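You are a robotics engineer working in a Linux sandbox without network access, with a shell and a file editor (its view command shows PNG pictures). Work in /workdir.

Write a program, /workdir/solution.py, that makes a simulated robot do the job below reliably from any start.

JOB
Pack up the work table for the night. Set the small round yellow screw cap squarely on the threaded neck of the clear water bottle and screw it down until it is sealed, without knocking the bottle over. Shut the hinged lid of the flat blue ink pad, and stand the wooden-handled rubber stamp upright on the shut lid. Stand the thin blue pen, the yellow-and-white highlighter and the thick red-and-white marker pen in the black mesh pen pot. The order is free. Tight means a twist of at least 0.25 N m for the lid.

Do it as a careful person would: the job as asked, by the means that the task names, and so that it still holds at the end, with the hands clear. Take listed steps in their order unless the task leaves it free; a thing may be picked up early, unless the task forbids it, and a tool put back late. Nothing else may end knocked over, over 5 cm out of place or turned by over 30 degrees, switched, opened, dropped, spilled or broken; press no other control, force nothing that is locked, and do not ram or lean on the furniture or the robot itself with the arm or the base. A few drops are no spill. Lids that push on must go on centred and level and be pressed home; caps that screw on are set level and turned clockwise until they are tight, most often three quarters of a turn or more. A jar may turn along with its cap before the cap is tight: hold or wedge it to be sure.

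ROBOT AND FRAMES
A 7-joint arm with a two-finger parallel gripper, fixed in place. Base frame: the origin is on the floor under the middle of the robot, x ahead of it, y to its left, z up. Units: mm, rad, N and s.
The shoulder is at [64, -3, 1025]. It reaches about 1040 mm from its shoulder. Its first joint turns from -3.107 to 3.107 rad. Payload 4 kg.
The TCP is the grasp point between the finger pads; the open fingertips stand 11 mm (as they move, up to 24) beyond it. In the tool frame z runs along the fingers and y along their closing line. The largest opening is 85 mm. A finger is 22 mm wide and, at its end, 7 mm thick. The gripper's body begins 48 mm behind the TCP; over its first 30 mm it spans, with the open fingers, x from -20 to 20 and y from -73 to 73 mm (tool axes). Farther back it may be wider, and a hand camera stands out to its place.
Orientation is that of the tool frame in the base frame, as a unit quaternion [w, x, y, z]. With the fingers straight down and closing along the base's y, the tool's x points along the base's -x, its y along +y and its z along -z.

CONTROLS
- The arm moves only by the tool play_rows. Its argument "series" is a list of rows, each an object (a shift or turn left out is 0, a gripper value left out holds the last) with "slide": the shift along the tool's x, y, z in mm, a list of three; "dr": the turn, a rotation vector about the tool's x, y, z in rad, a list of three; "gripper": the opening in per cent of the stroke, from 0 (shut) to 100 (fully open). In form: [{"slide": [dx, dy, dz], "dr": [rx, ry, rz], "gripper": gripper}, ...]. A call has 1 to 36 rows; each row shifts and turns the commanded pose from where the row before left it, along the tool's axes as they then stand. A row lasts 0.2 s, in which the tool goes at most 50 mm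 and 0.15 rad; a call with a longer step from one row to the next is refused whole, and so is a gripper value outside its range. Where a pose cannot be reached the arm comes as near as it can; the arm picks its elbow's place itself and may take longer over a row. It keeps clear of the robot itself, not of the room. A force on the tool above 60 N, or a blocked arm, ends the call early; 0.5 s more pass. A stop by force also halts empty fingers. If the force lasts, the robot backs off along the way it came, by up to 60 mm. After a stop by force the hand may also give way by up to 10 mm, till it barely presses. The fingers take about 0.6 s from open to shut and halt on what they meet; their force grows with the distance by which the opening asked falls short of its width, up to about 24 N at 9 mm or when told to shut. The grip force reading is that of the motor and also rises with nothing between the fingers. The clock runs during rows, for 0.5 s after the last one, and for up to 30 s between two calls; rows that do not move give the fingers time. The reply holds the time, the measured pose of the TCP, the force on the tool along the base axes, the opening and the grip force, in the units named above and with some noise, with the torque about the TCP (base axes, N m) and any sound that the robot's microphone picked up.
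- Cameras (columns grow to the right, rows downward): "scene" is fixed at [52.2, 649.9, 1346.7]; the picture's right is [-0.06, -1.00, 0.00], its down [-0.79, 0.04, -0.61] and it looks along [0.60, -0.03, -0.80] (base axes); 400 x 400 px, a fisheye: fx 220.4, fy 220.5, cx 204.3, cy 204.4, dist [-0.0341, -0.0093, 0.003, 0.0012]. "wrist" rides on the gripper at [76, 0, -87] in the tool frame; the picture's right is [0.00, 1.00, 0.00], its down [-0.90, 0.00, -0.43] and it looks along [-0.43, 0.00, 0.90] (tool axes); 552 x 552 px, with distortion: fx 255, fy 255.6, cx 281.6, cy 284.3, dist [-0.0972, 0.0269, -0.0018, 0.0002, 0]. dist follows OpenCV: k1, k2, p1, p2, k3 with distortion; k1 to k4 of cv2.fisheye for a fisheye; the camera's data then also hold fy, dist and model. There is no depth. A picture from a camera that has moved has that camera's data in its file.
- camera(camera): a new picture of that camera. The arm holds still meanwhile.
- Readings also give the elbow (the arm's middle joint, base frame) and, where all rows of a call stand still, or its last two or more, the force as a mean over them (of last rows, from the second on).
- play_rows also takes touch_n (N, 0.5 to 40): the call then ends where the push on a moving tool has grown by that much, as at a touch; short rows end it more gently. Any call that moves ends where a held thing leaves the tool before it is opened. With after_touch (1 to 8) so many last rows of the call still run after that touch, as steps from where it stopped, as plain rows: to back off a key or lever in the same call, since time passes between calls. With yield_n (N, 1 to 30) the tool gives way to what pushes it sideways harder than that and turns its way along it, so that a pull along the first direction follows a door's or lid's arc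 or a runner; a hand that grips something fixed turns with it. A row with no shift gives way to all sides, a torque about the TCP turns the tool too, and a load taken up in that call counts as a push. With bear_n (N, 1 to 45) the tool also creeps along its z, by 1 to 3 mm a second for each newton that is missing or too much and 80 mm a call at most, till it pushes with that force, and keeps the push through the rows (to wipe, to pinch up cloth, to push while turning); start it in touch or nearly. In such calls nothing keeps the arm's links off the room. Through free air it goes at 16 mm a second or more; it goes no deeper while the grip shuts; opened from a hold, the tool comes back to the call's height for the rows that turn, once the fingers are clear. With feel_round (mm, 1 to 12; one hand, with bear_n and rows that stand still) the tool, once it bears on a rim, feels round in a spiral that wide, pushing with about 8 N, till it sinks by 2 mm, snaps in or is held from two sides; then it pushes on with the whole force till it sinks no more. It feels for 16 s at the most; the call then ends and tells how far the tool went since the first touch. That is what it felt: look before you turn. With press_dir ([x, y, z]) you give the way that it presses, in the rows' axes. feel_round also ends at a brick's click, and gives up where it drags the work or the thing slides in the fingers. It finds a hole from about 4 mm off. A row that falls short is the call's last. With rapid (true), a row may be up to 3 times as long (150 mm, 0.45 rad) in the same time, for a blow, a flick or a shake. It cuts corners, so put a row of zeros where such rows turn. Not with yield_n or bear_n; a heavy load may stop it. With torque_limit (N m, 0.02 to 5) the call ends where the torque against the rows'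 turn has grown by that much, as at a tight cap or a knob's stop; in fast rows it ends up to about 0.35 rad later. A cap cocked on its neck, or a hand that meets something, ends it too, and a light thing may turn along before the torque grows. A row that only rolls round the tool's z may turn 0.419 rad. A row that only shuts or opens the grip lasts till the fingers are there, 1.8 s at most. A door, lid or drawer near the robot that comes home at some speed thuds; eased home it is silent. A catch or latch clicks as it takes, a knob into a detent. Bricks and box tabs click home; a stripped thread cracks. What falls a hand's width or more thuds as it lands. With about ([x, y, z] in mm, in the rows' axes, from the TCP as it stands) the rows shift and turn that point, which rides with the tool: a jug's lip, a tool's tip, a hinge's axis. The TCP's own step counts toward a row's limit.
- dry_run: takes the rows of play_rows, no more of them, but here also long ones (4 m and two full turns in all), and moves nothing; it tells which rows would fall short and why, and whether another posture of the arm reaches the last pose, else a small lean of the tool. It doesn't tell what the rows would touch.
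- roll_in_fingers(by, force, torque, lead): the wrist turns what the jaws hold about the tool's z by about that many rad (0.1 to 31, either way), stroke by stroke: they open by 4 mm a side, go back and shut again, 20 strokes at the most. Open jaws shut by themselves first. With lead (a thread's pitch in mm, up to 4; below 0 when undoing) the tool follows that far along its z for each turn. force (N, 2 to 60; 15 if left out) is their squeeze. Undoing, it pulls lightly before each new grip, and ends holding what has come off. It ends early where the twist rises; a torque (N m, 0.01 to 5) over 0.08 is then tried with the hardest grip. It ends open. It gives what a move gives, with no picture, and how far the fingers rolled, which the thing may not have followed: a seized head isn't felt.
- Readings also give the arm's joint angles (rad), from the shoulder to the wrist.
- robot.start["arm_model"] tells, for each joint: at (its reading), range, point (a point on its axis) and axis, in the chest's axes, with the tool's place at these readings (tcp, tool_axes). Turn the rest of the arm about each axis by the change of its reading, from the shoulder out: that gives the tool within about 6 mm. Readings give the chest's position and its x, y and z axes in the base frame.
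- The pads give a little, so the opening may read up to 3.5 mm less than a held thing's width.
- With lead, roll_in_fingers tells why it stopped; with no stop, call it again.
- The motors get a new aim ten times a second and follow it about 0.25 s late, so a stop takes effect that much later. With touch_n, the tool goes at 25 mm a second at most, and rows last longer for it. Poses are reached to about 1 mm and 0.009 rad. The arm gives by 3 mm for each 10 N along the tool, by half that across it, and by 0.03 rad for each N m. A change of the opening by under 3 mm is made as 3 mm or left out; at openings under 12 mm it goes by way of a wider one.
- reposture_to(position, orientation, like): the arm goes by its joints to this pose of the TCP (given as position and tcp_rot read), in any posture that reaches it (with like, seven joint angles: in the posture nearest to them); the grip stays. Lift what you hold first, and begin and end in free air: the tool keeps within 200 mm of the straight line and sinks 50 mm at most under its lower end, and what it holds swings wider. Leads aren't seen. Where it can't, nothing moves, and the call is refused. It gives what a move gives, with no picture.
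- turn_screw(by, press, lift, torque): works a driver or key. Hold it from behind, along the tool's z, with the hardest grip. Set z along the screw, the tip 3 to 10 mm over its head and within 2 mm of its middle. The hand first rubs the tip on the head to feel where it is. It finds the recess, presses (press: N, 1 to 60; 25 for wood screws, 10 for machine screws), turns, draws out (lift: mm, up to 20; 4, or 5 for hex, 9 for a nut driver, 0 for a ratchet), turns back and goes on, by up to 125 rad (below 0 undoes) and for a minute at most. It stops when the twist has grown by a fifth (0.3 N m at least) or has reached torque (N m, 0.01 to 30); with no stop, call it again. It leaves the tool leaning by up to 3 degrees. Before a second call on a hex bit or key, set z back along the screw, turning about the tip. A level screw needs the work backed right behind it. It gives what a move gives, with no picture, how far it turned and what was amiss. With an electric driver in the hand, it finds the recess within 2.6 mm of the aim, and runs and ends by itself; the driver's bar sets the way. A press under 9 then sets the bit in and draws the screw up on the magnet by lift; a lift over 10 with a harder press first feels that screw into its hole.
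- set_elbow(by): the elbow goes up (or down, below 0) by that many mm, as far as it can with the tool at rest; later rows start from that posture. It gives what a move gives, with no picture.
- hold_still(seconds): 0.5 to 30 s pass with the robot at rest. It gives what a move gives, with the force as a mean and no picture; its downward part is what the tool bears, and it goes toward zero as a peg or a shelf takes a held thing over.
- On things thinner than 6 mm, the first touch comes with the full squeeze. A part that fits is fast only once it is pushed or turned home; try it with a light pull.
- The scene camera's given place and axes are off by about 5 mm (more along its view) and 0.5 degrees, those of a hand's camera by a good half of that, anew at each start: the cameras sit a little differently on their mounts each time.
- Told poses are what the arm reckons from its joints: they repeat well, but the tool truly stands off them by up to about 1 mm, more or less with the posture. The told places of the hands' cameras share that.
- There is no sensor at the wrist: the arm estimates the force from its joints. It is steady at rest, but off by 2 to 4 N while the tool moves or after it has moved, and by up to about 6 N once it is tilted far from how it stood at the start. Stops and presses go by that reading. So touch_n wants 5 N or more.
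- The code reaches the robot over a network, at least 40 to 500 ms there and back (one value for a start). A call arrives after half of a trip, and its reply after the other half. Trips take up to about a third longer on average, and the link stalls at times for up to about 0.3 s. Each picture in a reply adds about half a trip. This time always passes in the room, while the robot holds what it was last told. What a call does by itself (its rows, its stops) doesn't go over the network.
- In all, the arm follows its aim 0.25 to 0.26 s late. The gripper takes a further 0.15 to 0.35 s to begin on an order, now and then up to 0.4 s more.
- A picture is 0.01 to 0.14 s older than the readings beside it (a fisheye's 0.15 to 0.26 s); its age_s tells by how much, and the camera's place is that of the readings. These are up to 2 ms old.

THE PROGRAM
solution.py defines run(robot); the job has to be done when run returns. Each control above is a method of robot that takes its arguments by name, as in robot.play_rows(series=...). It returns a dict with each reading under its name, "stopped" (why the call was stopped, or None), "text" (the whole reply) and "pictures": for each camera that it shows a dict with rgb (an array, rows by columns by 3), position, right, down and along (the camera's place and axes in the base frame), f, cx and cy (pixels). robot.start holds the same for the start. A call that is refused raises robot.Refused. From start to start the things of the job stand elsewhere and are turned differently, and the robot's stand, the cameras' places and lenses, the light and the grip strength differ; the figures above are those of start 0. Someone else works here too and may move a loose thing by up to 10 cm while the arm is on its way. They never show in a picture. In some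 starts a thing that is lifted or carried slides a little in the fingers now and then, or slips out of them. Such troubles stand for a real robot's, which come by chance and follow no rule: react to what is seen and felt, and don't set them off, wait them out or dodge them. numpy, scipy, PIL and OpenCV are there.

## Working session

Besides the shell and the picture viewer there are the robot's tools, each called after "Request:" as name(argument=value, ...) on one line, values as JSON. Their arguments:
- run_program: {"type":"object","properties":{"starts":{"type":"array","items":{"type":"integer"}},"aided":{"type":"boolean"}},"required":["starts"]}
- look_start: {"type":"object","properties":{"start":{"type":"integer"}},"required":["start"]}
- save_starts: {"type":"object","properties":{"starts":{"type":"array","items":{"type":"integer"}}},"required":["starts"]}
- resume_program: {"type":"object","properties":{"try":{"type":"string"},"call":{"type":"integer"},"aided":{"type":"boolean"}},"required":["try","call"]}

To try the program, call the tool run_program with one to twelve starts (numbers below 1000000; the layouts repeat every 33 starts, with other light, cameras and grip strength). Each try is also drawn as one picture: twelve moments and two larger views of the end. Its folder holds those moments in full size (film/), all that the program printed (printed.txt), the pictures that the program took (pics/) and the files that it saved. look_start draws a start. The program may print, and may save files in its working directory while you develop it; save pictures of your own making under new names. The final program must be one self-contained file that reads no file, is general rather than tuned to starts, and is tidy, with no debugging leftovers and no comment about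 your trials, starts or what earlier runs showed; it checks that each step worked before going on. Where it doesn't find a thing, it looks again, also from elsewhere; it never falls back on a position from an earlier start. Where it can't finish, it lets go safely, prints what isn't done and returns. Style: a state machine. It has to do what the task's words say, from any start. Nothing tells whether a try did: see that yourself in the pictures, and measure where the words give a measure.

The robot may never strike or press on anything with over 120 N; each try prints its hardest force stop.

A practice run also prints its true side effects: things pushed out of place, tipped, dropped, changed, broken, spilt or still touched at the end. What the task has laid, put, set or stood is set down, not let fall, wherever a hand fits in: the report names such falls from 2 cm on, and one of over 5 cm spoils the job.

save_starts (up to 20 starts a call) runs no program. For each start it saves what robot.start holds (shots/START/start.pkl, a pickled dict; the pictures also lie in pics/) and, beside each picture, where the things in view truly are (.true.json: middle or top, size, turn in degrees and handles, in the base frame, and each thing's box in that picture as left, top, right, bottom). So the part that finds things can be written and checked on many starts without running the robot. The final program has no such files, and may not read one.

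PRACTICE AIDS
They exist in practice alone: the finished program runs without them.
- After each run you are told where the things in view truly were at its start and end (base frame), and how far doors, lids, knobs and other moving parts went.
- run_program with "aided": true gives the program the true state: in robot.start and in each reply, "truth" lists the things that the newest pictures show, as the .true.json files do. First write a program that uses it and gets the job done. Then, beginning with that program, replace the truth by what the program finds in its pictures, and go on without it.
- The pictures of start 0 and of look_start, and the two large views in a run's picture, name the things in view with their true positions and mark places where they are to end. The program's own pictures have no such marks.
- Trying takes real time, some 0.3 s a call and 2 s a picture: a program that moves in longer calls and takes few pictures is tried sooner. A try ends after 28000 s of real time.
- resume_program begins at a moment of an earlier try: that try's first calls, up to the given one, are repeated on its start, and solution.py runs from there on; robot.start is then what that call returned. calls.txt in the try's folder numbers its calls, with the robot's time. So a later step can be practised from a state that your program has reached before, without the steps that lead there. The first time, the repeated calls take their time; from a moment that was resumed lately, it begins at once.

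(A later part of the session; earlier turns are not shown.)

```bash
cd /workdir && cat src/40_camera.py src/50_things.py src/60_finding.py
```

```text
# ---------------------------------------------------------------------------- the hand camera

def box(x, y, z):
    """The corners of a box, given its range along each axis."""
    return np.array(list(itertools.product(x, y, z)), float)


def fill_outline(canvas, pixels, value):
    """Fill the convex outline of some points, placed to a sixteenth of a pixel."""
    outline = cv2.convexHull(np.rint(np.clip(pixels, -4000, 4000) * 16).astype(np.int32))
    cv2.fillConvexPoly(canvas, outline, value, cv2.LINE_8, 4)


def sample(picture, pixels):
    """The values of a picture at these pixels; zero outside it."""
    u, v = (pixels[..., i].astype(np.float32).reshape(-1, pixels.shape[-2]) for i in (0, 1))
    return cv2.remap(picture, u, v, cv2.INTER_LINEAR).reshape(pixels.shape[:-1] + picture.shape[2:])


def hand_outline(width):
    """Convex pieces, in tool axes, that cover what the camera sees of its own hand."""
    tip, half = fingertip(width), width / 2
    pad = box((-12.0, 12.0), (half - 1.0, half + 9.0), (tip - 40.0, tip + 1.5))
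    link = np.vstack([box((-15.0, 15.0), (half + 3.0, half + 20.0), (tip - 36.0,)),
                      box((-20.0, 20.0), (half / 2 + 5.0, 76.0), (-52.0, -62.0))])
    knuckle = np.vstack([box((-21.0, 21.0), (half + 2.0, half + 14.0), (tip - 38.0,)),
                         box((-21.0, 21.0), (2.0, 40.0), (-70.0,))])
    body = np.vstack([box((-21.0, 21.0), (-42.0, 42.0), (-47.0,)), box((-40.0, 42.0), (-76.0, 76.0), (-88.0,))])
    return [body] + [piece * (1, side, 1) for piece in (pad, link, knuckle) for side in (-1, 1)]


class View:
    """A picture of the hand camera with its lens and its place."""

    def __init__(self, picture, tool, width):
        self.rgb = np.asarray(picture["rgb"])
        self.size = self.rgb.shape[:2]
        self.tool = tool
        self.told = self.camera = Pose(np.array(picture["position"], float),
                                       Rotation.from_matrix(np.column_stack(
                                           [picture[axis] for axis in ("right", "down", "along")])).as_matrix())
        self.focal = np.array([picture["f"], picture.get("fy", picture["f"])])
        self.centre = np.array([picture["cx"], picture["cy"]])
        self.dist = np.array(picture.get("dist", np.zeros(5)), float)
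        self.free = np.ones(self.size, np.uint8)
        self.evidence = []
        self.hide([tool.to_base(piece) for piece in hand_outline(width)])
        self.evidence = colour_evidence(self)

    def hide(self, pieces):
        """Leave out the part of the picture that these convex pieces cover."""
        hidden = np.zeros(self.size, np.uint8)
        for piece in pieces:
            fill_outline(hidden, self.project(piece), 1)
        self.free = self.free & (1 - cv2.dilate(hidden, np.ones((5, 5), np.uint8)))
        self.evidence = [layer * self.free for layer in self.evidence]

    def set_mount(self, mount):
        """Correct the told place by the mount's error: a turn and a shift in the camera's axes."""
        self.camera = Pose(self.told.to_base(mount[3:]), self.told.R @ turn(mount[:3]))

    def project(self, points):
        local = self.camera.to_tool(points)
        depth = np.maximum(local[..., 2], 0.5 * np.hypot(local[..., 0], local[..., 1]) + 1e-6)
        x, y = local[..., 0] / depth, local[..., 1] / depth
        k1, k2, p1, p2, k3 = self.dist
        r2 = x * x + y * y
        scale = 1.0 + r2 * (k1 + r2 * (k2 + r2 * k3)) + 2.0 * (p1 * y + p2 * x)
        return np.stack([x * scale + p2 * r2, y * scale + p1 * r2], -1) * self.focal + self.centre

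    def sights(self, pixels):
        """The directions of pixels, in the camera's axes."""
        plain = ((pixels - self.centre) / self.focal).reshape(-1, 1, 2).astype(float)
        flat = cv2.undistortPointsIter(plain, np.eye(3), self.dist, None, None, (cv2.TERM_CRITERIA_COUNT, 12, 0))
        return np.concatenate([flat, np.ones((len(flat), 1, 1))], 2).reshape(pixels.shape[:-1] + (3,))

    def meet_level(self, sights, z):
        """Where lines of sight come down to the height z."""
        rays = sights @ self.camera.R.T
        return self.camera.p + rays * ((z - self.camera.p[2]) / np.minimum(rays[..., 2:], -0.05))

    def pixel_grid(self, step):
        rows, columns = np.mgrid[0:self.size[0]:step, 0:self.size[1]:step]
        return np.dstack([columns, rows]).astype(float)

    def texture(self, fine, coarse):
        """The picture's detail between two scales, at an even contrast."""
        grey = np.log(self.rgb.astype(np.float32).sum(2) + 30.0)
        detail = cv2.GaussianBlur(grey, (0, 0), fine) - cv2.GaussianBlur(grey, (0, 0), coarse)
        return detail / np.sqrt(cv2.GaussianBlur(detail ** 2, (0, 0), 2.0 * coarse) + 1e-4)


def sweep_for_table(views):
    """The height at which the pictures agree best with each other."""
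    textures = [view.texture(3.0, 10.0) * view.free for view in views]
    grid = views[0].pixel_grid(6)
    sights = views[0].sights(grid)
    heights = min(view.camera.p[2] for view in views) - np.arange(250.0, 750.0, 6.0)
    agreement = np.zeros(len(heights))
    for first, second in itertools.combinations(range(len(views)), 2):
        own = sample(textures[first], grid)
        for i, z in enumerate(heights):
            other = sample(textures[second], views[second].project(views[first].meet_level(sights, z)))
            agreement[i] += (own * other).sum()
    return heights[np.argmax(agreement)]


def match_table(first, second, table):
    """The lines of sight from two views to the same spots on the table top."""
    grid = first.pixel_grid(1)
    into_second = second.project(first.meet_level(first.sights(grid), table))
    shared = cv2.erode(first.free & sample(second.free, into_second), np.ones((21, 21), np.uint8), borderValue=0)
    own, other = (np.clip(128.0 + 45.0 * texture, 0, 255).astype(np.uint8) for texture in
                  (first.texture(1.0, 5.0), sample(second.texture(1.0, 5.0), into_second)))
    spots = cv2.goodFeaturesToTrack(own, 400, 0.02, 10, mask=shared, blockSize=9)
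    if spots is None:
        return np.zeros((2, 0, 3))
    found, _, error = cv2.calcOpticalFlowPyrLK(own, other, spots, None, winSize=(21, 21), maxLevel=2)
    back = cv2.calcOpticalFlowPyrLK(other, own, found, None, winSize=(21, 21), maxLevel=2)[0]
    good = (np.linalg.norm(back - spots, axis=2)[:, 0] < 0.3) & (error[:, 0] < 30.0)
    if not good.any():
        return np.zeros((2, 0, 3))
    there = second.project(first.meet_level(first.sights(found[good, 0]), table))
    return first.sights(spots[good, 0]), second.sights(there)


def calibrate(views):
    """The mount's error and the table's height that make the pictures of the table top agree."""
    spread = np.array([0.005, 0.005, 0.005, 2.5, 2.5, 2.5])
    best = np.r_[np.zeros(6), sweep_for_table(views)]
    for tolerance in (0.01, 0.003, 0.002):
        matches = [(first, second, *match_table(first, second, best[6]))
                   for first, second in itertools.combinations(views, 2)]

        def misfit(guess):
            for view in views:
                view.set_mount(guess[:6] * spread)
            gaps = np.concatenate([(first.meet_level(a, guess[6]) - second.meet_level(b, guess[6]))[:, :2]
                                   / (first.camera.p[2] - guess[6]) for first, second, a, b in matches])
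            return np.r_[np.arctan(gaps / tolerance).ravel(), guess[:6]]

        best = least_squares(misfit, best).x
    agreeing = np.sum(np.abs(misfit(best)) < 0.6) // 2
    say("calib", agreeing, best[:3] * spread[:3] * 57.3, best[3:6] * spread[3:], best[6])  #DEV
    if agreeing < 150:
        raise Trouble("the pictures of the table do not agree")
    return best[:6] * spread, best[6]


# ---------------------------------------------------------------------------- the things

def turned(*profile):
    """A convex round body about z, from (height, radius) pairs."""
    angles = np.linspace(0.0, 2 * math.pi, 20, endpoint=False)
    return np.array([(radius * math.cos(a), radius * math.sin(a), z) for z, radius in profile for a in angles])


def hoop(inner, outer, bottom, top):
    """A ring about z, as convex pieces."""
    corners = np.stack([turned((z, radius)) for radius in (inner, outer) for z in (bottom, top)], 1)
    return list(np.hstack([corners, np.roll(corners, 1, 0)]))


@dataclass(frozen=True, eq=False)
class Thing:
    """A thing in one of the forms in which it can rest. Its origin is in the part that is searched for."""
    name: str
    pieces: list        # (colour, convex piece) pairs that pictures are compared with
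    bulk: np.ndarray    # (x, y, z, radius): balls that cover a loose thing, or else tops of upright cylinders
    rest: float         # the height of its origin over what it rests on
    radius: float       # half its largest extent
    sure: float         # the least agreement with the pictures that counts as finding it
    width: float = 0.0  # its width between the fingers, if it is a loose thing
    headings: int = 1   # in how many headings it is searched for
    pitch: float = 0.0  # how far it is turned from upright

    def at(self, pose):
        return [(colour, pose.to_base(piece)) for colour, piece in self.pieces]

    def posts_at(self, pose):
        """Upright cylinders (x, y, radius, top) that the hand keeps off."""
        centres, radii = pose.to_base(self.bulk[:, :3]), self.bulk[:, 3]
        return list(np.column_stack([centres[:, :2], radii, centres[:, 2] + radii * (self.width > 0.0)]))


def upright(name, rest, pieces, bulk, **more):
    """A thing whose pieces and bulk are given from its foot up."""
    return Thing(name, [(colour, piece - rest * UP) for colour, piece in pieces],
                 np.array(bulk, float) - (0.0, 0.0, rest, 0.0), rest, **more)


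def lying_pen(name, length, radius, sure, *bands):
    along = np.linspace(radius - length / 2, length / 2 - radius, 8)
    return Thing(name, [(colour, turned((start, radius), (end, radius))) for colour, start, end in bands],
                 np.array([(0.0, 0.0, z, radius + 1.0) for z in along]), radius, length / 2, sure,
                 width=2 * radius, headings=36, pitch=-math.pi / 2)


NECK_TOP, CAP_SEAT, SEALED_TOP = 213.0, 207.0, 217.0
POT_INSIDE, POT_FLOOR, POT_RIM, PEN_TOPS = 36.0, 7.0, 98.0, 150.0
PAD_HEIGHT = 15.5
HINGE, LID_REACH, LID_THICKNESS = np.array([0.0, 36.0, 0.0]), 72.0, 6.5

CAP = upright("cap", 6.5, [("yellow", turned((0.0, 16.0), (11.5, 16.0), (13.0, 14.5)))],
              [(x, y, 6.5, 8.0) for x in (-7, 7) for y in (-7, 7)], radius=16.0, sure=0.8, width=32.0)
OPEN_CAP = replace(CAP, pitch=-math.pi)
CAP_ON_EDGE = replace(CAP, pitch=-math.pi / 2, rest=16.0, headings=18)

BOTTLE = upright("bottle", 199.0, [("yellow", piece) for piece in hoop(14.0, 16.3, 196.7, 201.7)],
                 [(0, 0, 170, 33), (0, 0, 190, 25), (0, 0, 220, 17)], radius=33.0, sure=0.3)
CAPPED_BOTTLE = upright("bottle", 212.0, [("yellow", turned((196.7, 16.3), (201.7, 16.3))),
                                          ("yellow", turned((205.0, 16.0), (216.5, 16.0), (218.0, 14.5)))],
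                        [(0, 0, 170, 33), (0, 0, 190, 25), (0, 0, 220, 17)], radius=33.0, sure=0.7)

POT = upright("pen pot", 5.0, [("black", piece) for piece in [turned((0.0, 39.0), (POT_FLOOR, 39.0)),
                                                             *hoop(POT_INSIDE, 40.5, POT_RIM - 5.0, POT_RIM)]],
              [(0, 0, POT_RIM, 41)], radius=41.0, sure=0.48)

STAMP = upright("stamp", 62.0, [("maroon", turned((20.0, 6.5), (40.0, 6.5))),
                                ("maroon", turned((38.0, 6.5), (52.0, 11.5), (63.0, 13.6), (70.0, 12.0), (75.0, 6.0)))],
                [(0, 0, 62, 14), (0, 0, 38, 10), *((x, y, 11, 15) for x in (-16, 16) for y in (-16, 16))],
                radius=37.0, sure=0.6, width=28.0)
LYING_STAMP = replace(STAMP, pitch=-math.pi / 2, rest=13.6, radius=45.0, headings=24)
STAMP_ON_END = replace(LYING_STAMP, pitch=LYING_STAMP.pitch - 0.38)

PAD_BULK = [(x, y, PAD_HEIGHT, 23) for x in (-38, 0, 38) for y in (-19, 19)]
SHUT_PAD = upright("ink pad", 9.0, [("black", box((-55.0, 55.0), (-36.0, 36.0), (0.0, PAD_HEIGHT)))],
                   PAD_BULK, radius=66.0, sure=0.6, headings=36)
STAMPED_PAD = replace(SHUT_PAD, sure=0.38)
PAD = upright("ink pad", 9.0, [("black", box((-55.0, 55.0), (-36.0, 36.0), (0.0, 8.0))),
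                               ("blue", box((-50.3, 50.3), (-31.0, 31.0), (10.0,)))],
              PAD_BULK + [(x, 52, 82, 20) for x in (-42, -14, 14, 42)], radius=66.0, sure=0.55, headings=36)

MARKER = lying_pen("marker pen", 134.0, 9.0, 0.5, ("red", -67.0, -51.0), ("white", -51.0, 13.0), ("red", 13.0, 67.0))
HIGHLIGHTER = lying_pen("highlighter", 121.0, 8.5, 0.5,
                        ("yellow", -60.5, -45.0), ("white", -45.0, 11.0), ("yellow", 11.0, 60.5))
THIN_PEN = lying_pen("thin pen", 142.0, 5.0, 0.42, ("blue", -62.0, 22.0), ("black", 22.0, 54.0))
PENS = (MARKER, HIGHLIGHTER, THIN_PEN)

FORMS = {CAP: [CAP, CAP_ON_EDGE], STAMP: [STAMP, LYING_STAMP, STAMP_ON_END], PAD: [PAD, SHUT_PAD],
         BOTTLE: [BOTTLE, CAPPED_BOTTLE]}
RIGHTED = {OPEN_CAP: CAP_ON_EDGE, CAP_ON_EDGE: CAP, LYING_STAMP: STAMP, STAMP_ON_END: STAMP}


def lid_pose(angle):
    """The axes of the pad's lid when it is open by angle: from the hinge, -y runs along it and z out of its back."""
    return Pose(HINGE, turn([-angle, 0.0, 0.0]))


@dataclass(frozen=True)
class Sighting:
    """How a thing rests, and how well its shape suits the pictures there."""
    form: Thing
    x: float
    y: float
    support: float
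    heading: float = 0.0
    pitch: float = 0.0
    lid: float = 0.0
    agreement: float = 0.0

    @property
    def pose(self):
        return Pose(np.array([self.x, self.y, self.support + self.form.rest]),
                    turn(self.heading * UP) @ turn([0.0, self.form.pitch + self.pitch, 0.0]))

    def pieces(self):
        pose = self.pose
        pieces = self.form.at(pose)
        if self.form is PAD:
            lid = box((-55.0, 55.0), (-LID_REACH, 0.0), (0.0, LID_THICKNESS))
            pieces.append(("black", pose.carrying(lid_pose(self.lid)).to_base(lid)))
        return pieces


# ---------------------------------------------------------------------------- finding things

COLOURS = ("yellow", "red", "maroon", "blue", "black", "white")
MAP_STEP = 2.0


def colour_evidence(view):
    """For each colour, how surely each pixel shows it: from -1 to 1, and 0 where the hand hides it."""
    red, green, blue = np.moveaxis(np.log(view.rgb.astype(np.float32) + 8.0), 2, 0)
    warm, cool = red - green, blue - green
    tint = warm + 0.83 * cool
    wood = (warm > 0.2) & (np.abs(tint) < 0.1) & (view.free > 0)
    light = green - np.median(np.r_[green[wood], [math.log(135.0)] * 2000])
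    glare = np.clip((view.rgb[..., 0] - 240.0) / 12.0, 0.0, 1.0)
    tests = {"yellow": [(-tint - 0.13 - 0.09 * glare) / 0.07, (warm + 0.12) / 0.06, (light + 0.9) / 0.2],
             "red": [(tint - 0.5) / 0.2],
             "maroon": [(tint - 0.16) / 0.08, (0.8 - tint) / 0.15],
             "blue": [(cool - warm - 0.15) / 0.15],
             "black": [(-light - 0.18) / 0.12, (0.25 - warm) / 0.08, (0.3 + warm - cool) / 0.1],
             "white": [(light - 0.2) / 0.1, (cool + 0.18) / 0.08, (0.2 - warm) / 0.1]}
    return [(np.clip(np.min(tests[colour], 0), -1.0, 1.0) * view.free).astype(np.float32) for colour in COLOURS]


def paint(size, pieces, pixels, depths):
    """A map of which colour (counted from 1) each pixel should show; near pieces hide far ones."""
    canvas = np.zeros(size, np.uint8)
    for i in np.argsort(depths)[::-1]:
        fill_outline(canvas, pixels[i], COLOURS.index(pieces[i][0]) + 1)
    return canvas


class Window:
    """The part of a view round a thing, scaled to a handy size, to compare shapes with."""

    def __init__(self, view, pieces):
        self.view = view
        points = np.vstack([piece for _, piece in pieces])
        pixels = view.project(points)
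        per_mm = view.focal[0] / np.linalg.norm(points.mean(0) - view.camera.p)
        self.corner = pixels.min(0) - 14.0 * per_mm
        span = pixels.max(0) + 14.0 * per_mm - self.corner
        self.zoom = math.sqrt(20000.0 / span.prod())
        self.blur, self.rim = (1.0 + per_mm) * self.zoom, 5.0 * per_mm * self.zoom
        columns, rows = np.meshgrid(*(np.arange(length * self.zoom) for length in span))
        grid = np.dstack([columns, rows]) / self.zoom + self.corner
        self.free = sample(view.free, grid) > 0
        self.evidence = np.stack([np.zeros(self.free.shape)] + [sample(layer, grid) for layer in view.evidence])
        self.index = np.arange(self.free.size).reshape(self.free.shape)

    def paint(self, pieces):
        points = np.vstack([piece for _, piece in pieces])
        starts = np.cumsum([0] + [len(piece) for _, piece in pieces])
        pixels = np.split((self.view.project(points) - self.corner) * self.zoom, starts[1:-1])
        middles = np.add.reduceat(points, starts[:-1]) / np.diff(starts)[:, None]
        return paint(self.free.shape, pieces, pixels, np.linalg.norm(middles - self.view.camera.p, axis=1))

    def support(self, pieces):
        """The number of the picture's pixels that speak for this shape, less those against it."""
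        return self.evidence.take(self.paint(pieces) * np.int64(self.free.size) + self.index).sum() / self.zoom ** 2

    def in_sight(self, pieces):
        painted = self.paint(pieces) > 0
        return (painted & self.free).sum() / max(painted.sum(), 1)

    def agreement(self, pieces):
        """Near 1 where each part shows its colour and that colour ends at the outline."""
        painted = self.paint(pieces)
        layers = [layer for layer in np.unique(painted[self.free]) if layer]
        if not layers:
            return 0.0
        away, nearest = distance_transform_edt(painted == 0, return_indices=True)
        shown = (self.evidence.take(painted[tuple(nearest)] * np.int64(self.free.size) + self.index) + 1.0) / 2
        inside = [shown[(painted == layer) & self.free].mean() for layer in layers]
        around = shown[(away > self.blur) & (away < self.blur + self.rim) & self.free]
        return float(np.prod(inside) ** (1.0 / len(inside)) - around.sum() / max(len(around), 1))


def fit(views, shape, start, steps, least_in_sight=0.5, stiffness=0.0):
    """The numbers near start for which shape(numbers) suits the views best, and how well (0 to 1)."""
    start, steps = np.asarray(start, float), np.asarray(steps, float)
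    change = np.zeros(len(start))

    def cost(change):
        pieces = shape(start + change * steps)
        return stiffness * (change @ change) - sum(window.support(pieces) for window in windows)

    for size in (1.0, -0.3):
        pieces = shape(start + change * steps)
        windows = [window for window in (Window(view, pieces) for view in views)
                   if window.in_sight(pieces) > least_in_sight]
        if not windows:
            return start, 0.0
        simplex = change + np.vstack([np.zeros(len(start)), size * np.eye(len(start))])
        change = minimize(cost, change, method="Nelder-Mead",
                          options={"initial_simplex": simplex, "xatol": 0.06 * abs(size), "fatol": np.inf}).x
    best = start + change * steps
    agreements = sorted(window.agreement(shape(best)) for window in windows)
    return best, float(np.mean(agreements[len(agreements) // 2:]))


def template(form, heading):
    """Weights for each colour's map that pick out a thing as seen from straight above."""
    pieces = form.at(Sighting(form, 0.0, 0.0, 0.0, heading).pose)
    half = math.ceil((form.radius + 12.0) / MAP_STEP)
    painted = paint((2 * half + 1,) * 2, pieces, [piece[:, :2] / MAP_STEP + half for _, piece in pieces],
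                    [-piece[:, 2].max() for _, piece in pieces])
    around = cv2.dilate(painted, np.ones((9, 9), np.uint8)) > cv2.dilate(painted, np.ones((3, 3), np.uint8))
    around &= painted == 0
    layers = [layer for layer in np.unique(painted) if layer]
    return {layer - 1: ((painted == layer) / np.sum(painted == layer) - around / around.sum()) / len(layers)
            for layer in layers}


def likely_places(form, views, support, middle, reach, count=4):
    """Rough sightings within reach of middle, where the views, seen from above, look like the thing."""
    offsets = np.arange(-reach - form.radius, reach + form.radius, MAP_STEP)
    x, y = np.meshgrid(middle[0] + offsets, middle[1] + offsets)
    pixels = [view.project(np.dstack([x, y, np.full(x.shape, support + form.rest)])) for view in views]
    seen = sum(sample(view.free, at).astype(np.float32) for view, at in zip(views, pixels))
    maps = {layer: sum(sample(view.evidence[layer] + view.free, at) for view, at in zip(views, pixels)) / (seen + 0.5)
            for layer in template(form, 0.0)}
    headings = np.linspace(0.0, 2 * math.pi, form.headings, endpoint=False)
    scores = np.stack([sum(cv2.filter2D(maps[layer], -1, weights) for layer, weights in template(form, heading).items())
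                       for heading in headings])
    best, places = np.where(np.hypot(x - middle[0], y - middle[1]) < reach, scores.max(0), 0.0), []
    while len(places) < count and best.max() > 0.12:
        i = np.unravel_index(np.argmax(best), best.shape)
        places.append(Sighting(form, x[i], y[i], support, headings[np.argmax(scores[:, i[0], i[1]])]))
        best[np.hypot(x - x[i], y - y[i]) < 25.0] = 0.0
    if form is PAD:
        return [replace(place, heading=place.heading + flip, lid=1.8) for place in places for flip in (0.0, math.pi)]
    return places


def side_up(cap, views):
    """Which way up a flat cap lies: its open side is a dark hollow within a bright rim."""
    rings = [at_height(cap.pose.p, cap.support) + turned((2 * CAP.rest, radius)) for radius in (7.0, 10.5, 14.3)]
    for view in sorted(views, key=lambda view: np.linalg.norm(view.camera.p - cap.pose.p)):
        pixels = view.project(np.stack(rings))
        if sample(view.free, pixels).mean() > 0.8:
            inner, outer, rim = np.median(sample(view.rgb[..., 1], pixels), axis=1)
            return OPEN_CAP if (inner + outer) / 2 < 0.92 * rim else CAP
    return cap.form


def refine(rough, views, fallen=False, least_in_sight=0.5):
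    """Fit a sighting to the views. A fallen thing may also lie on something else, or lean on it."""
    form = rough.form
    steps = {"x": 4.0, "y": 4.0}
    if form.headings > 1:
        steps["heading"] = 0.08
    if form is PAD:
        steps["lid"] = 0.25
    if fallen:
        steps["support"] = 5.0
        if form in (*PENS, LYING_STAMP, STAMP_ON_END):
            steps["pitch"] = 0.15

    def sighting(numbers):
        return replace(rough, **dict(zip(steps, numbers)))

    best, agreement = fit(views, lambda numbers: sighting(numbers).pieces(),
                          [getattr(rough, name) for name in steps], list(steps.values()), least_in_sight)
    seen = replace(sighting(best), agreement=agreement)
    return replace(seen, form=side_up(seen, views)) if form in (CAP, OPEN_CAP) else seen


def backing(sighting, views):
    """How many pixels in all the views speak for a sighting, less those against it."""
    return max(sum(Window(view, sighting.pieces()).support(sighting.pieces()) for view in views), 0.0)


def search(forms, views, support, middle, reach, fallen=False):
    """Sightings of a thing in any of these forms within reach of middle, the best first."""
    found = [refine(rough, views, fallen) for form in forms
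             for rough in likely_places(form, views, support, middle, reach)]
    return sorted(found, key=lambda sighting: -sighting.agreement)
```

```bash
cd /workdir && cat src/70_scene.py
```

```text
# ---------------------------------------------------------------------------- what the robot knows

# Where the camera surveys the table from: x, y, height over the shoulder, heading and tilt.
SURVEY = ((400, -80, 265, 0.0, 0.3), (400, 200, 265, 0.2, 0.3), (340, 470, 265, 0.5, 0.3),
          (520, 330, 205, 1.9, 0.0), (620, 220, 245, 0.3, 0.5), (580, 60, 205, -1.3, 0.0))
WORK_MIDDLE, WORK_REACH = (600.0, 200.0), 600.0
HEADINGS = np.linspace(0.0, 2 * math.pi, 18, endpoint=False)


class Hold:
    """A thing between the fingers: x and z of its origin in tool axes, and the hand's tilt that makes it upright."""

    def __init__(self, seen, hand):
        inner = hand.seeing(seen.pose)
        self.form = seen.form
        self.origin = seen.pose.p
        self.numbers = self.as_taken = np.array([inner.p[0], inner.p[2], math.atan2(inner.R[0, 2], -inner.R[2, 2])])
        self.first_seen = None
        self.change = np.zeros(3)

    @staticmethod
    def pose_for(numbers):
        x, z, slant = numbers
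        return Pose(np.array([x, 0.0, z]), aimed(0.0).T @ turn([0.0, slant, 0.0]))

    @property
    def pose(self):
        return self.pose_for(self.numbers)

    def setting(self, origin, heading, pitches=(0.0,)):
        """The hand's pose that brings the thing's origin to a place, at the handiest of these pitches."""
        tilt = min((wrapped(self.numbers[2] - pitch) for pitch in pitches), key=abs)
        return Pose.putting(self.pose.p, origin, aimed(heading, tilt))

    def left_at(self, hand, form, support):
        """How the thing rests in this form once the hand has let go of it."""
        pose = hand.carrying(self.pose)
        return Sighting(form, *pose.p[:2], support, bearing(-pose.R[:, 2]) if form.headings > 1 else 0.0)

    def balls(self):
        return np.column_stack([self.pose.to_base(self.form.bulk[:, :3]), self.form.bulk[:, 3]])

    def watch(self, view):
        """Leave the held thing out of a view, and see how it has slid since the first view of it."""
        def shape(numbers):
            return self.form.at(view.tool.carrying(self.pose_for(numbers)))

        start = self.numbers if self.first_seen is None else self.first_seen + self.change
        seen, agreement = fit([view], shape, start, (2.0, 2.0, 0.06), least_in_sight=0.2, stiffness=3.0)
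        if self.first_seen is None:
            self.first_seen = seen
        if agreement > 0.55:
            self.change = seen - self.first_seen
        if self.form in PENS:
            self.numbers = self.as_taken + self.change
        watched(self, view, seen, agreement, np.linalg.norm(np.subtract(*[view.project(np.vstack([piece for _, piece in shape(numbers)])) for numbers in (seen, start)]), axis=1).mean())  #DEV
        ball = turned((-1.0, 0.4), (-0.4, 1.0), (0.4, 1.0), (1.0, 0.4))
        view.hide([piece for _, piece in shape(self.first_seen + self.change)]
                  + [view.tool.to_base(centre) + radius * ball for *centre, radius in self.balls()])

    def note_touch(self, early):
        """Work out a slide from how much too early the thing touched down, and how far it has gone across the view."""
        x, z, slant = self.as_taken
        down = np.array([-math.sin(slant), math.cos(slant)])
        across = np.array([z - HAND_CAMERA[2], HAND_CAMERA[0] - x])
        slide = np.linalg.solve([down, across], [early + down @ (self.numbers[:2] - (x, z)), across @ self.change[:2]])
        say("slide", early, self.change, slide)  #DEV
        self.numbers = self.as_taken + np.r_[slide, 0.0] * (np.linalg.norm(slide) > 2.2)


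class Scene:
    """What has been seen of the table, the looks that keep it up to date, and the ways across it."""

    def __init__(self, robot):
        self.robot = robot
        self.arm = Arm(robot)
        kinematics = Kinematics(robot.start)
        self.shoulder = kinematics.shoulder
        self.planner = Planner(kinematics, table=self.shoulder[2] - 25.0)
        self.mount = None
        self.known = {}
        self.lost = {}
        self.free_places = []
        self.in_pot = np.zeros((0, 2))
        self.hold = None

    @property
    def table(self):
        return self.planner.table

    def place(self, thing, height=0.0):
        """The point at a height over the table where a thing was last seen."""
        return at_height(self.known[thing].pose.p, self.table + height)

    def note_table(self, felt):
        """Take over the table's height from a touch; the camera sits that much further along its view."""
        rise, self.planner.table = felt - self.table, felt
        self.mount[5] -= rise
        self.known = {thing: replace(seen, support=seen.support + rise) for thing, seen in self.known.items()}

    def lose(self, thing, near):
        """Note that a thing has to be looked for again, first near a place."""
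        self.known.pop(thing, None)
        self.lost[thing] = at_height(near, self.table)

    # ---- getting about

    def posts(self, without=()):
        posts = [post for thing, seen in self.known.items() if thing not in without
                 for post in seen.form.posts_at(seen.pose)]
        if len(self.in_pot) and POT in self.known and POT not in without:
            posts.append((*self.place(POT)[:2], 55.0, self.table + PEN_TOPS))
        return posts

    def rank(self, plans, without=(), hold=None):
        """The plans that can be carried out with the hand as it is, or with this hold, the best first."""
        hold = hold or self.hold
        width = hold.form.width + 12.0 if hold else self.arm.width
        return self.planner.rank(plans, width, self.posts(without), hold.balls() if hold else NO_LOAD, self.arm.q)

    def go(self, plans, without=()):
        """Go to the beginning of the best plan that there is a way to, and return that plan."""
        arm, planner = self.arm, self.planner
        load = self.hold.balls() if self.hold else NO_LOAD
        for plan in self.rank(plans, without)[:6]:
            for direct in (True, False):
                route = planner.route(arm.q, plan.posture, arm.width, load, self.posts(), direct)
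                if not route:
                    break
                say("go", len(route), "room", plan.room, "cost", plan.cost, plan.posture)  #DEV
                if all(arm.take_posture(q, planner.kinematics.pose(q)) for q in route):
                    return plan
        raise NoWay("the arm has no free way there")

    # ---- looking

    def photograph(self):
        reply = self.robot.camera(camera="wrist")
        keep(reply, self.arm, "", self)  #DEV
        view = View(reply["pictures"]["wrist"], self.arm.pose, self.arm.width)
        if self.mount is not None:
            view.set_mount(self.mount)
        if self.hold:
            self.hold.watch(view)
        return view

    def survey(self):
        """Pictures of the whole table from high up, each time from other places; the first calibrate the camera."""
        views = []
        for x, y, height, heading, tilt in SURVEY:
            camera = np.array([x, y, self.shoulder[2] + height])
            if self.mount is not None:
                camera += self.planner.random.uniform(-60.0, 60.0, 3) * (1.0, 1.0, 0.0)
            self.go([Plan([Pose.putting(HAND_CAMERA, camera - inward * level(bearing(camera)), aimed(heading, tilt))],
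                          inward / 20.0) for inward in (0.0, 30.0, 60.0, 120.0)])
            views.append(self.photograph())
        if self.mount is None:
            self.mount, self.planner.table = calibrate(views)
        return views

    def overlook(self, place, distance, slant=0.0, unlike=None, across=None):
        """A picture of a place from about this distance and slant; from another side than a view, or across a heading."""
        plans, lean = [], 0.1 if self.hold else -0.15
        for heading, tilt, further in itertools.product(HEADINGS, np.arange(-0.2, 0.9, 0.2), (0.0, 60.0, 140.0)):
            camera = place - (distance + further) * aimed(heading, tilt + lean)[:, 2]
            cost = 3.0 * abs(tilt + lean - slant) + further / 60.0
            if unlike:
                cost += max(0.0, 4.0 - 10.0 * apart(camera, unlike.camera.p) / distance)
            if across is not None:
                cost += 4.0 * abs(math.cos(heading - across))
            plans.append(Plan([Pose.putting(HAND_CAMERA, camera, aimed(heading, tilt))], cost))
        self.go(plans)
        return self.photograph()

    def look_round(self, place, distance, across=None):
        """Two pictures of a place, from above and at a slant."""
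        above = self.overlook(place, distance)
        return [above, self.overlook(place, distance, 0.45 if across is None else 0.65, above, across)]

    def accept(self, thing, found):
        """Note the best of some sightings if it is good enough, and tell whether it is."""
        report(self, thing, found)  #DEV
        if not found or found[0].agreement < found[0].form.sure:
            return False
        self.known[thing] = found[0]
        self.lost.pop(thing, None)
        self.planner.fence = max(self.planner.fence, found[0].x + 145.0)
        return True

    def track(self, thing, views):
        """Tell whether the views show a known thing, where it was or moved aside, and note where."""
        last = self.known[thing]
        found = [refine(last, views)]
        if found[0].agreement < last.form.sure + 0.15 or apart(found[0].pose.p, last.pose.p) > 6.0:
            found += search([last.form], views, last.support, last.pose.p, POSSIBLE_SHIFT + 30.0)
        return self.accept(thing, sorted(found, key=lambda sighting: -sighting.agreement))

    def locate(self, thing, forms):
        """Search for a thing near where it was lost, then all over the table; tell whether it was found."""
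        near, views = self.lost.get(thing), []
        for middle, reach in ([] if near is None else [(near, 250.0)]) + [(WORK_MIDDLE, WORK_REACH)]:
            views += self.survey() if middle is WORK_MIDDLE else self.look_round(middle, 400.0)
            candidates = search(forms, views, self.table, middle, reach)
            report(self, thing, candidates)  #DEV
            for _ in range(2):
                candidates = [one for one in candidates if one.agreement > 0.55 * one.form.sure]
                if not candidates:
                    break
                if self.inspect(thing, forms, candidates[0]):
                    return True
                candidates = [one for one in candidates if apart(one.pose.p, candidates[0].pose.p) > 45.0]
        return False

    def inspect(self, thing, forms, rough):
        """Look closely at what may be the thing, to see how it rests; tell whether it is the thing."""
        place = rough.pose.p
        views = self.look_round(place, 250.0, rough.heading if rough.form.pitch and rough.form.headings > 1 else None)
        found = [(backing(one, views), one) for one in search(forms, views, self.table, place, 45.0)]
        if thing.width:
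            found += [(backing(one, views) / 1.2, one) for one in search(forms, views, self.table, place, 45.0, True)
                      if one.support > self.table - 3.0 and abs(one.pitch) < 0.6]
        found.sort(key=lambda pair: (pair[1].agreement < pair[1].form.sure, -pair[0]))
        say("inspect", *[(form_name(one.form), round(one.agreement, 2), int(b), round(float(one.support - self.table), 1), round(float(one.pitch), 2)) for b, one in found[:4]])  #DEV
        return self.accept(thing, [one for _, one in found])

    def approach(self, thing, ways, without=()):
        """Go to the beginning of the best of ways() and look at the thing; return the plan, fitted to what is seen."""
        for _ in range(4):
            before = self.known[thing]
            plan = self.go(ways(), without)
            view = self.photograph()
            if self.track(thing, [view]):
                old, new = before.pose, self.known[thing].pose
                distance, angle = old.off(new)
                if distance < 10.0 and angle < 0.15:
                    return replace(plan, poses=[new.carrying(old.seeing(pose)) for pose in plan.poses])
            elif not self.track(thing, [self.overlook(before.pose.p, 380.0, unlike=view)]):
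                self.lose(thing, before.pose.p)
                raise Trouble(f"the {thing.name} is not where it was seen")
        raise Trouble(f"the {thing.name} is not seen in one place for long")

    def confirm(self, thing):
        """A last look before the hand touches: the thing has to be where it was, as far as it is in sight."""
        last, view = self.known[thing], self.photograph()
        if Window(view, last.pieces()).in_sight(last.pieces()) > 0.3:
            seen = refine(last, [view], least_in_sight=0.1)
            say("confirm", thing.name, Window(view, last.pieces()).in_sight(last.pieces()), seen.agreement, last.pose.off(seen.pose)[0], last.pose.off(seen.pose)[1], "v%d" % DEV["n"])  #DEV
            distance, angle = last.pose.off(seen.pose)
            if seen.agreement < 0.6 * last.form.sure or distance > 8.0 or angle > 0.15:
                raise Trouble(f"the {thing.name} has moved")
        else: say("confirm", thing.name, "NOT IN SIGHT", "v%d" % DEV["n"])  #DEV

    def pinpoint(self, thing, poses):
        """Measure a round thing from several sides of the hand's axis; the camera's own error is the same in each.

        Return the correction to what the last view alone says.
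        """
        views, seen = [], []
        for pose in poses:
            self.arm.move(pose)
            self.arm.rest()
            views.append(self.photograph())
            seen.append(refine(self.known[thing], views[-1:]))

        def misfit(guess):
            place = at_height(guess, seen[0].pose.p[2])
            return np.concatenate([view.project(place) + guess[2:] - view.project(one.pose.p)
                                   for view, one in zip(views, seen)])

        best = least_squares(misfit, [seen[0].x, seen[0].y, 0.0, 0.0])
        say("pinpoint", best.x, np.abs(best.fun).max(), [round(s.agreement, 2) for s in seen], DEV["truth"].get("water bottle", {}).get("centre"), "axis", self.arm.pose.R[:, 2])  #DEV
        if max(one.agreement for one in seen) < seen[0].form.sure or np.abs(best.fun).max() > 1.5:
            raise Trouble(f"the {thing.name} is not seen in the same place each time")
        self.known[thing] = replace(seen[0], x=best.x[0], y=best.x[1])
        return self.known[thing].pose.p - seen[-1].pose.p

    def look_into_pot(self):
        """The pens that stand in the pot; note as well which spots in it are taken."""
        views = self.look_round(self.place(POT, POT_RIM), 230.0)
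        if not self.track(POT, views):
            self.lose(POT, self.place(POT))
            raise Trouble("the pen pot is not where it was seen")
        pot, areas = self.place(POT), dict.fromkeys(PENS, 0.0)
        layers = {pen: COLOURS.index(pen.pieces[0][0]) for pen in PENS}
        for view, pen in itertools.product(views, PENS):
            inside = np.zeros(view.size, np.uint8)
            fill_outline(inside, view.project(pot + turned((POT_FLOOR, 30.0), (POT_RIM, POT_INSIDE))), 1)
            per_pixel = (np.linalg.norm(pot + POT_RIM * UP - view.camera.p) / view.focal[0]) ** 2
            areas[pen] += per_pixel * np.sum(inside & (view.evidence[layers[pen]] > 0.3))
        offsets = np.dstack(np.meshgrid(*[np.arange(-44.0, 45.0, 4.0)] * 2, [PEN_TOPS - 25.0]))
        pixels = views[0].project(pot + offsets)
        taken = np.max([sample(views[0].evidence[layer], pixels) for layer in layers.values()], axis=0) > 0.3
        self.in_pot = offsets[taken & (np.hypot(offsets[..., 0], offsets[..., 1]) < 44.0), :2]
        say("in pot", {pen.name: int(area) for pen, area in areas.items()}, len(self.in_pot))  #DEV
        return {pen for pen, area in areas.items() if area > 60.0}
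```

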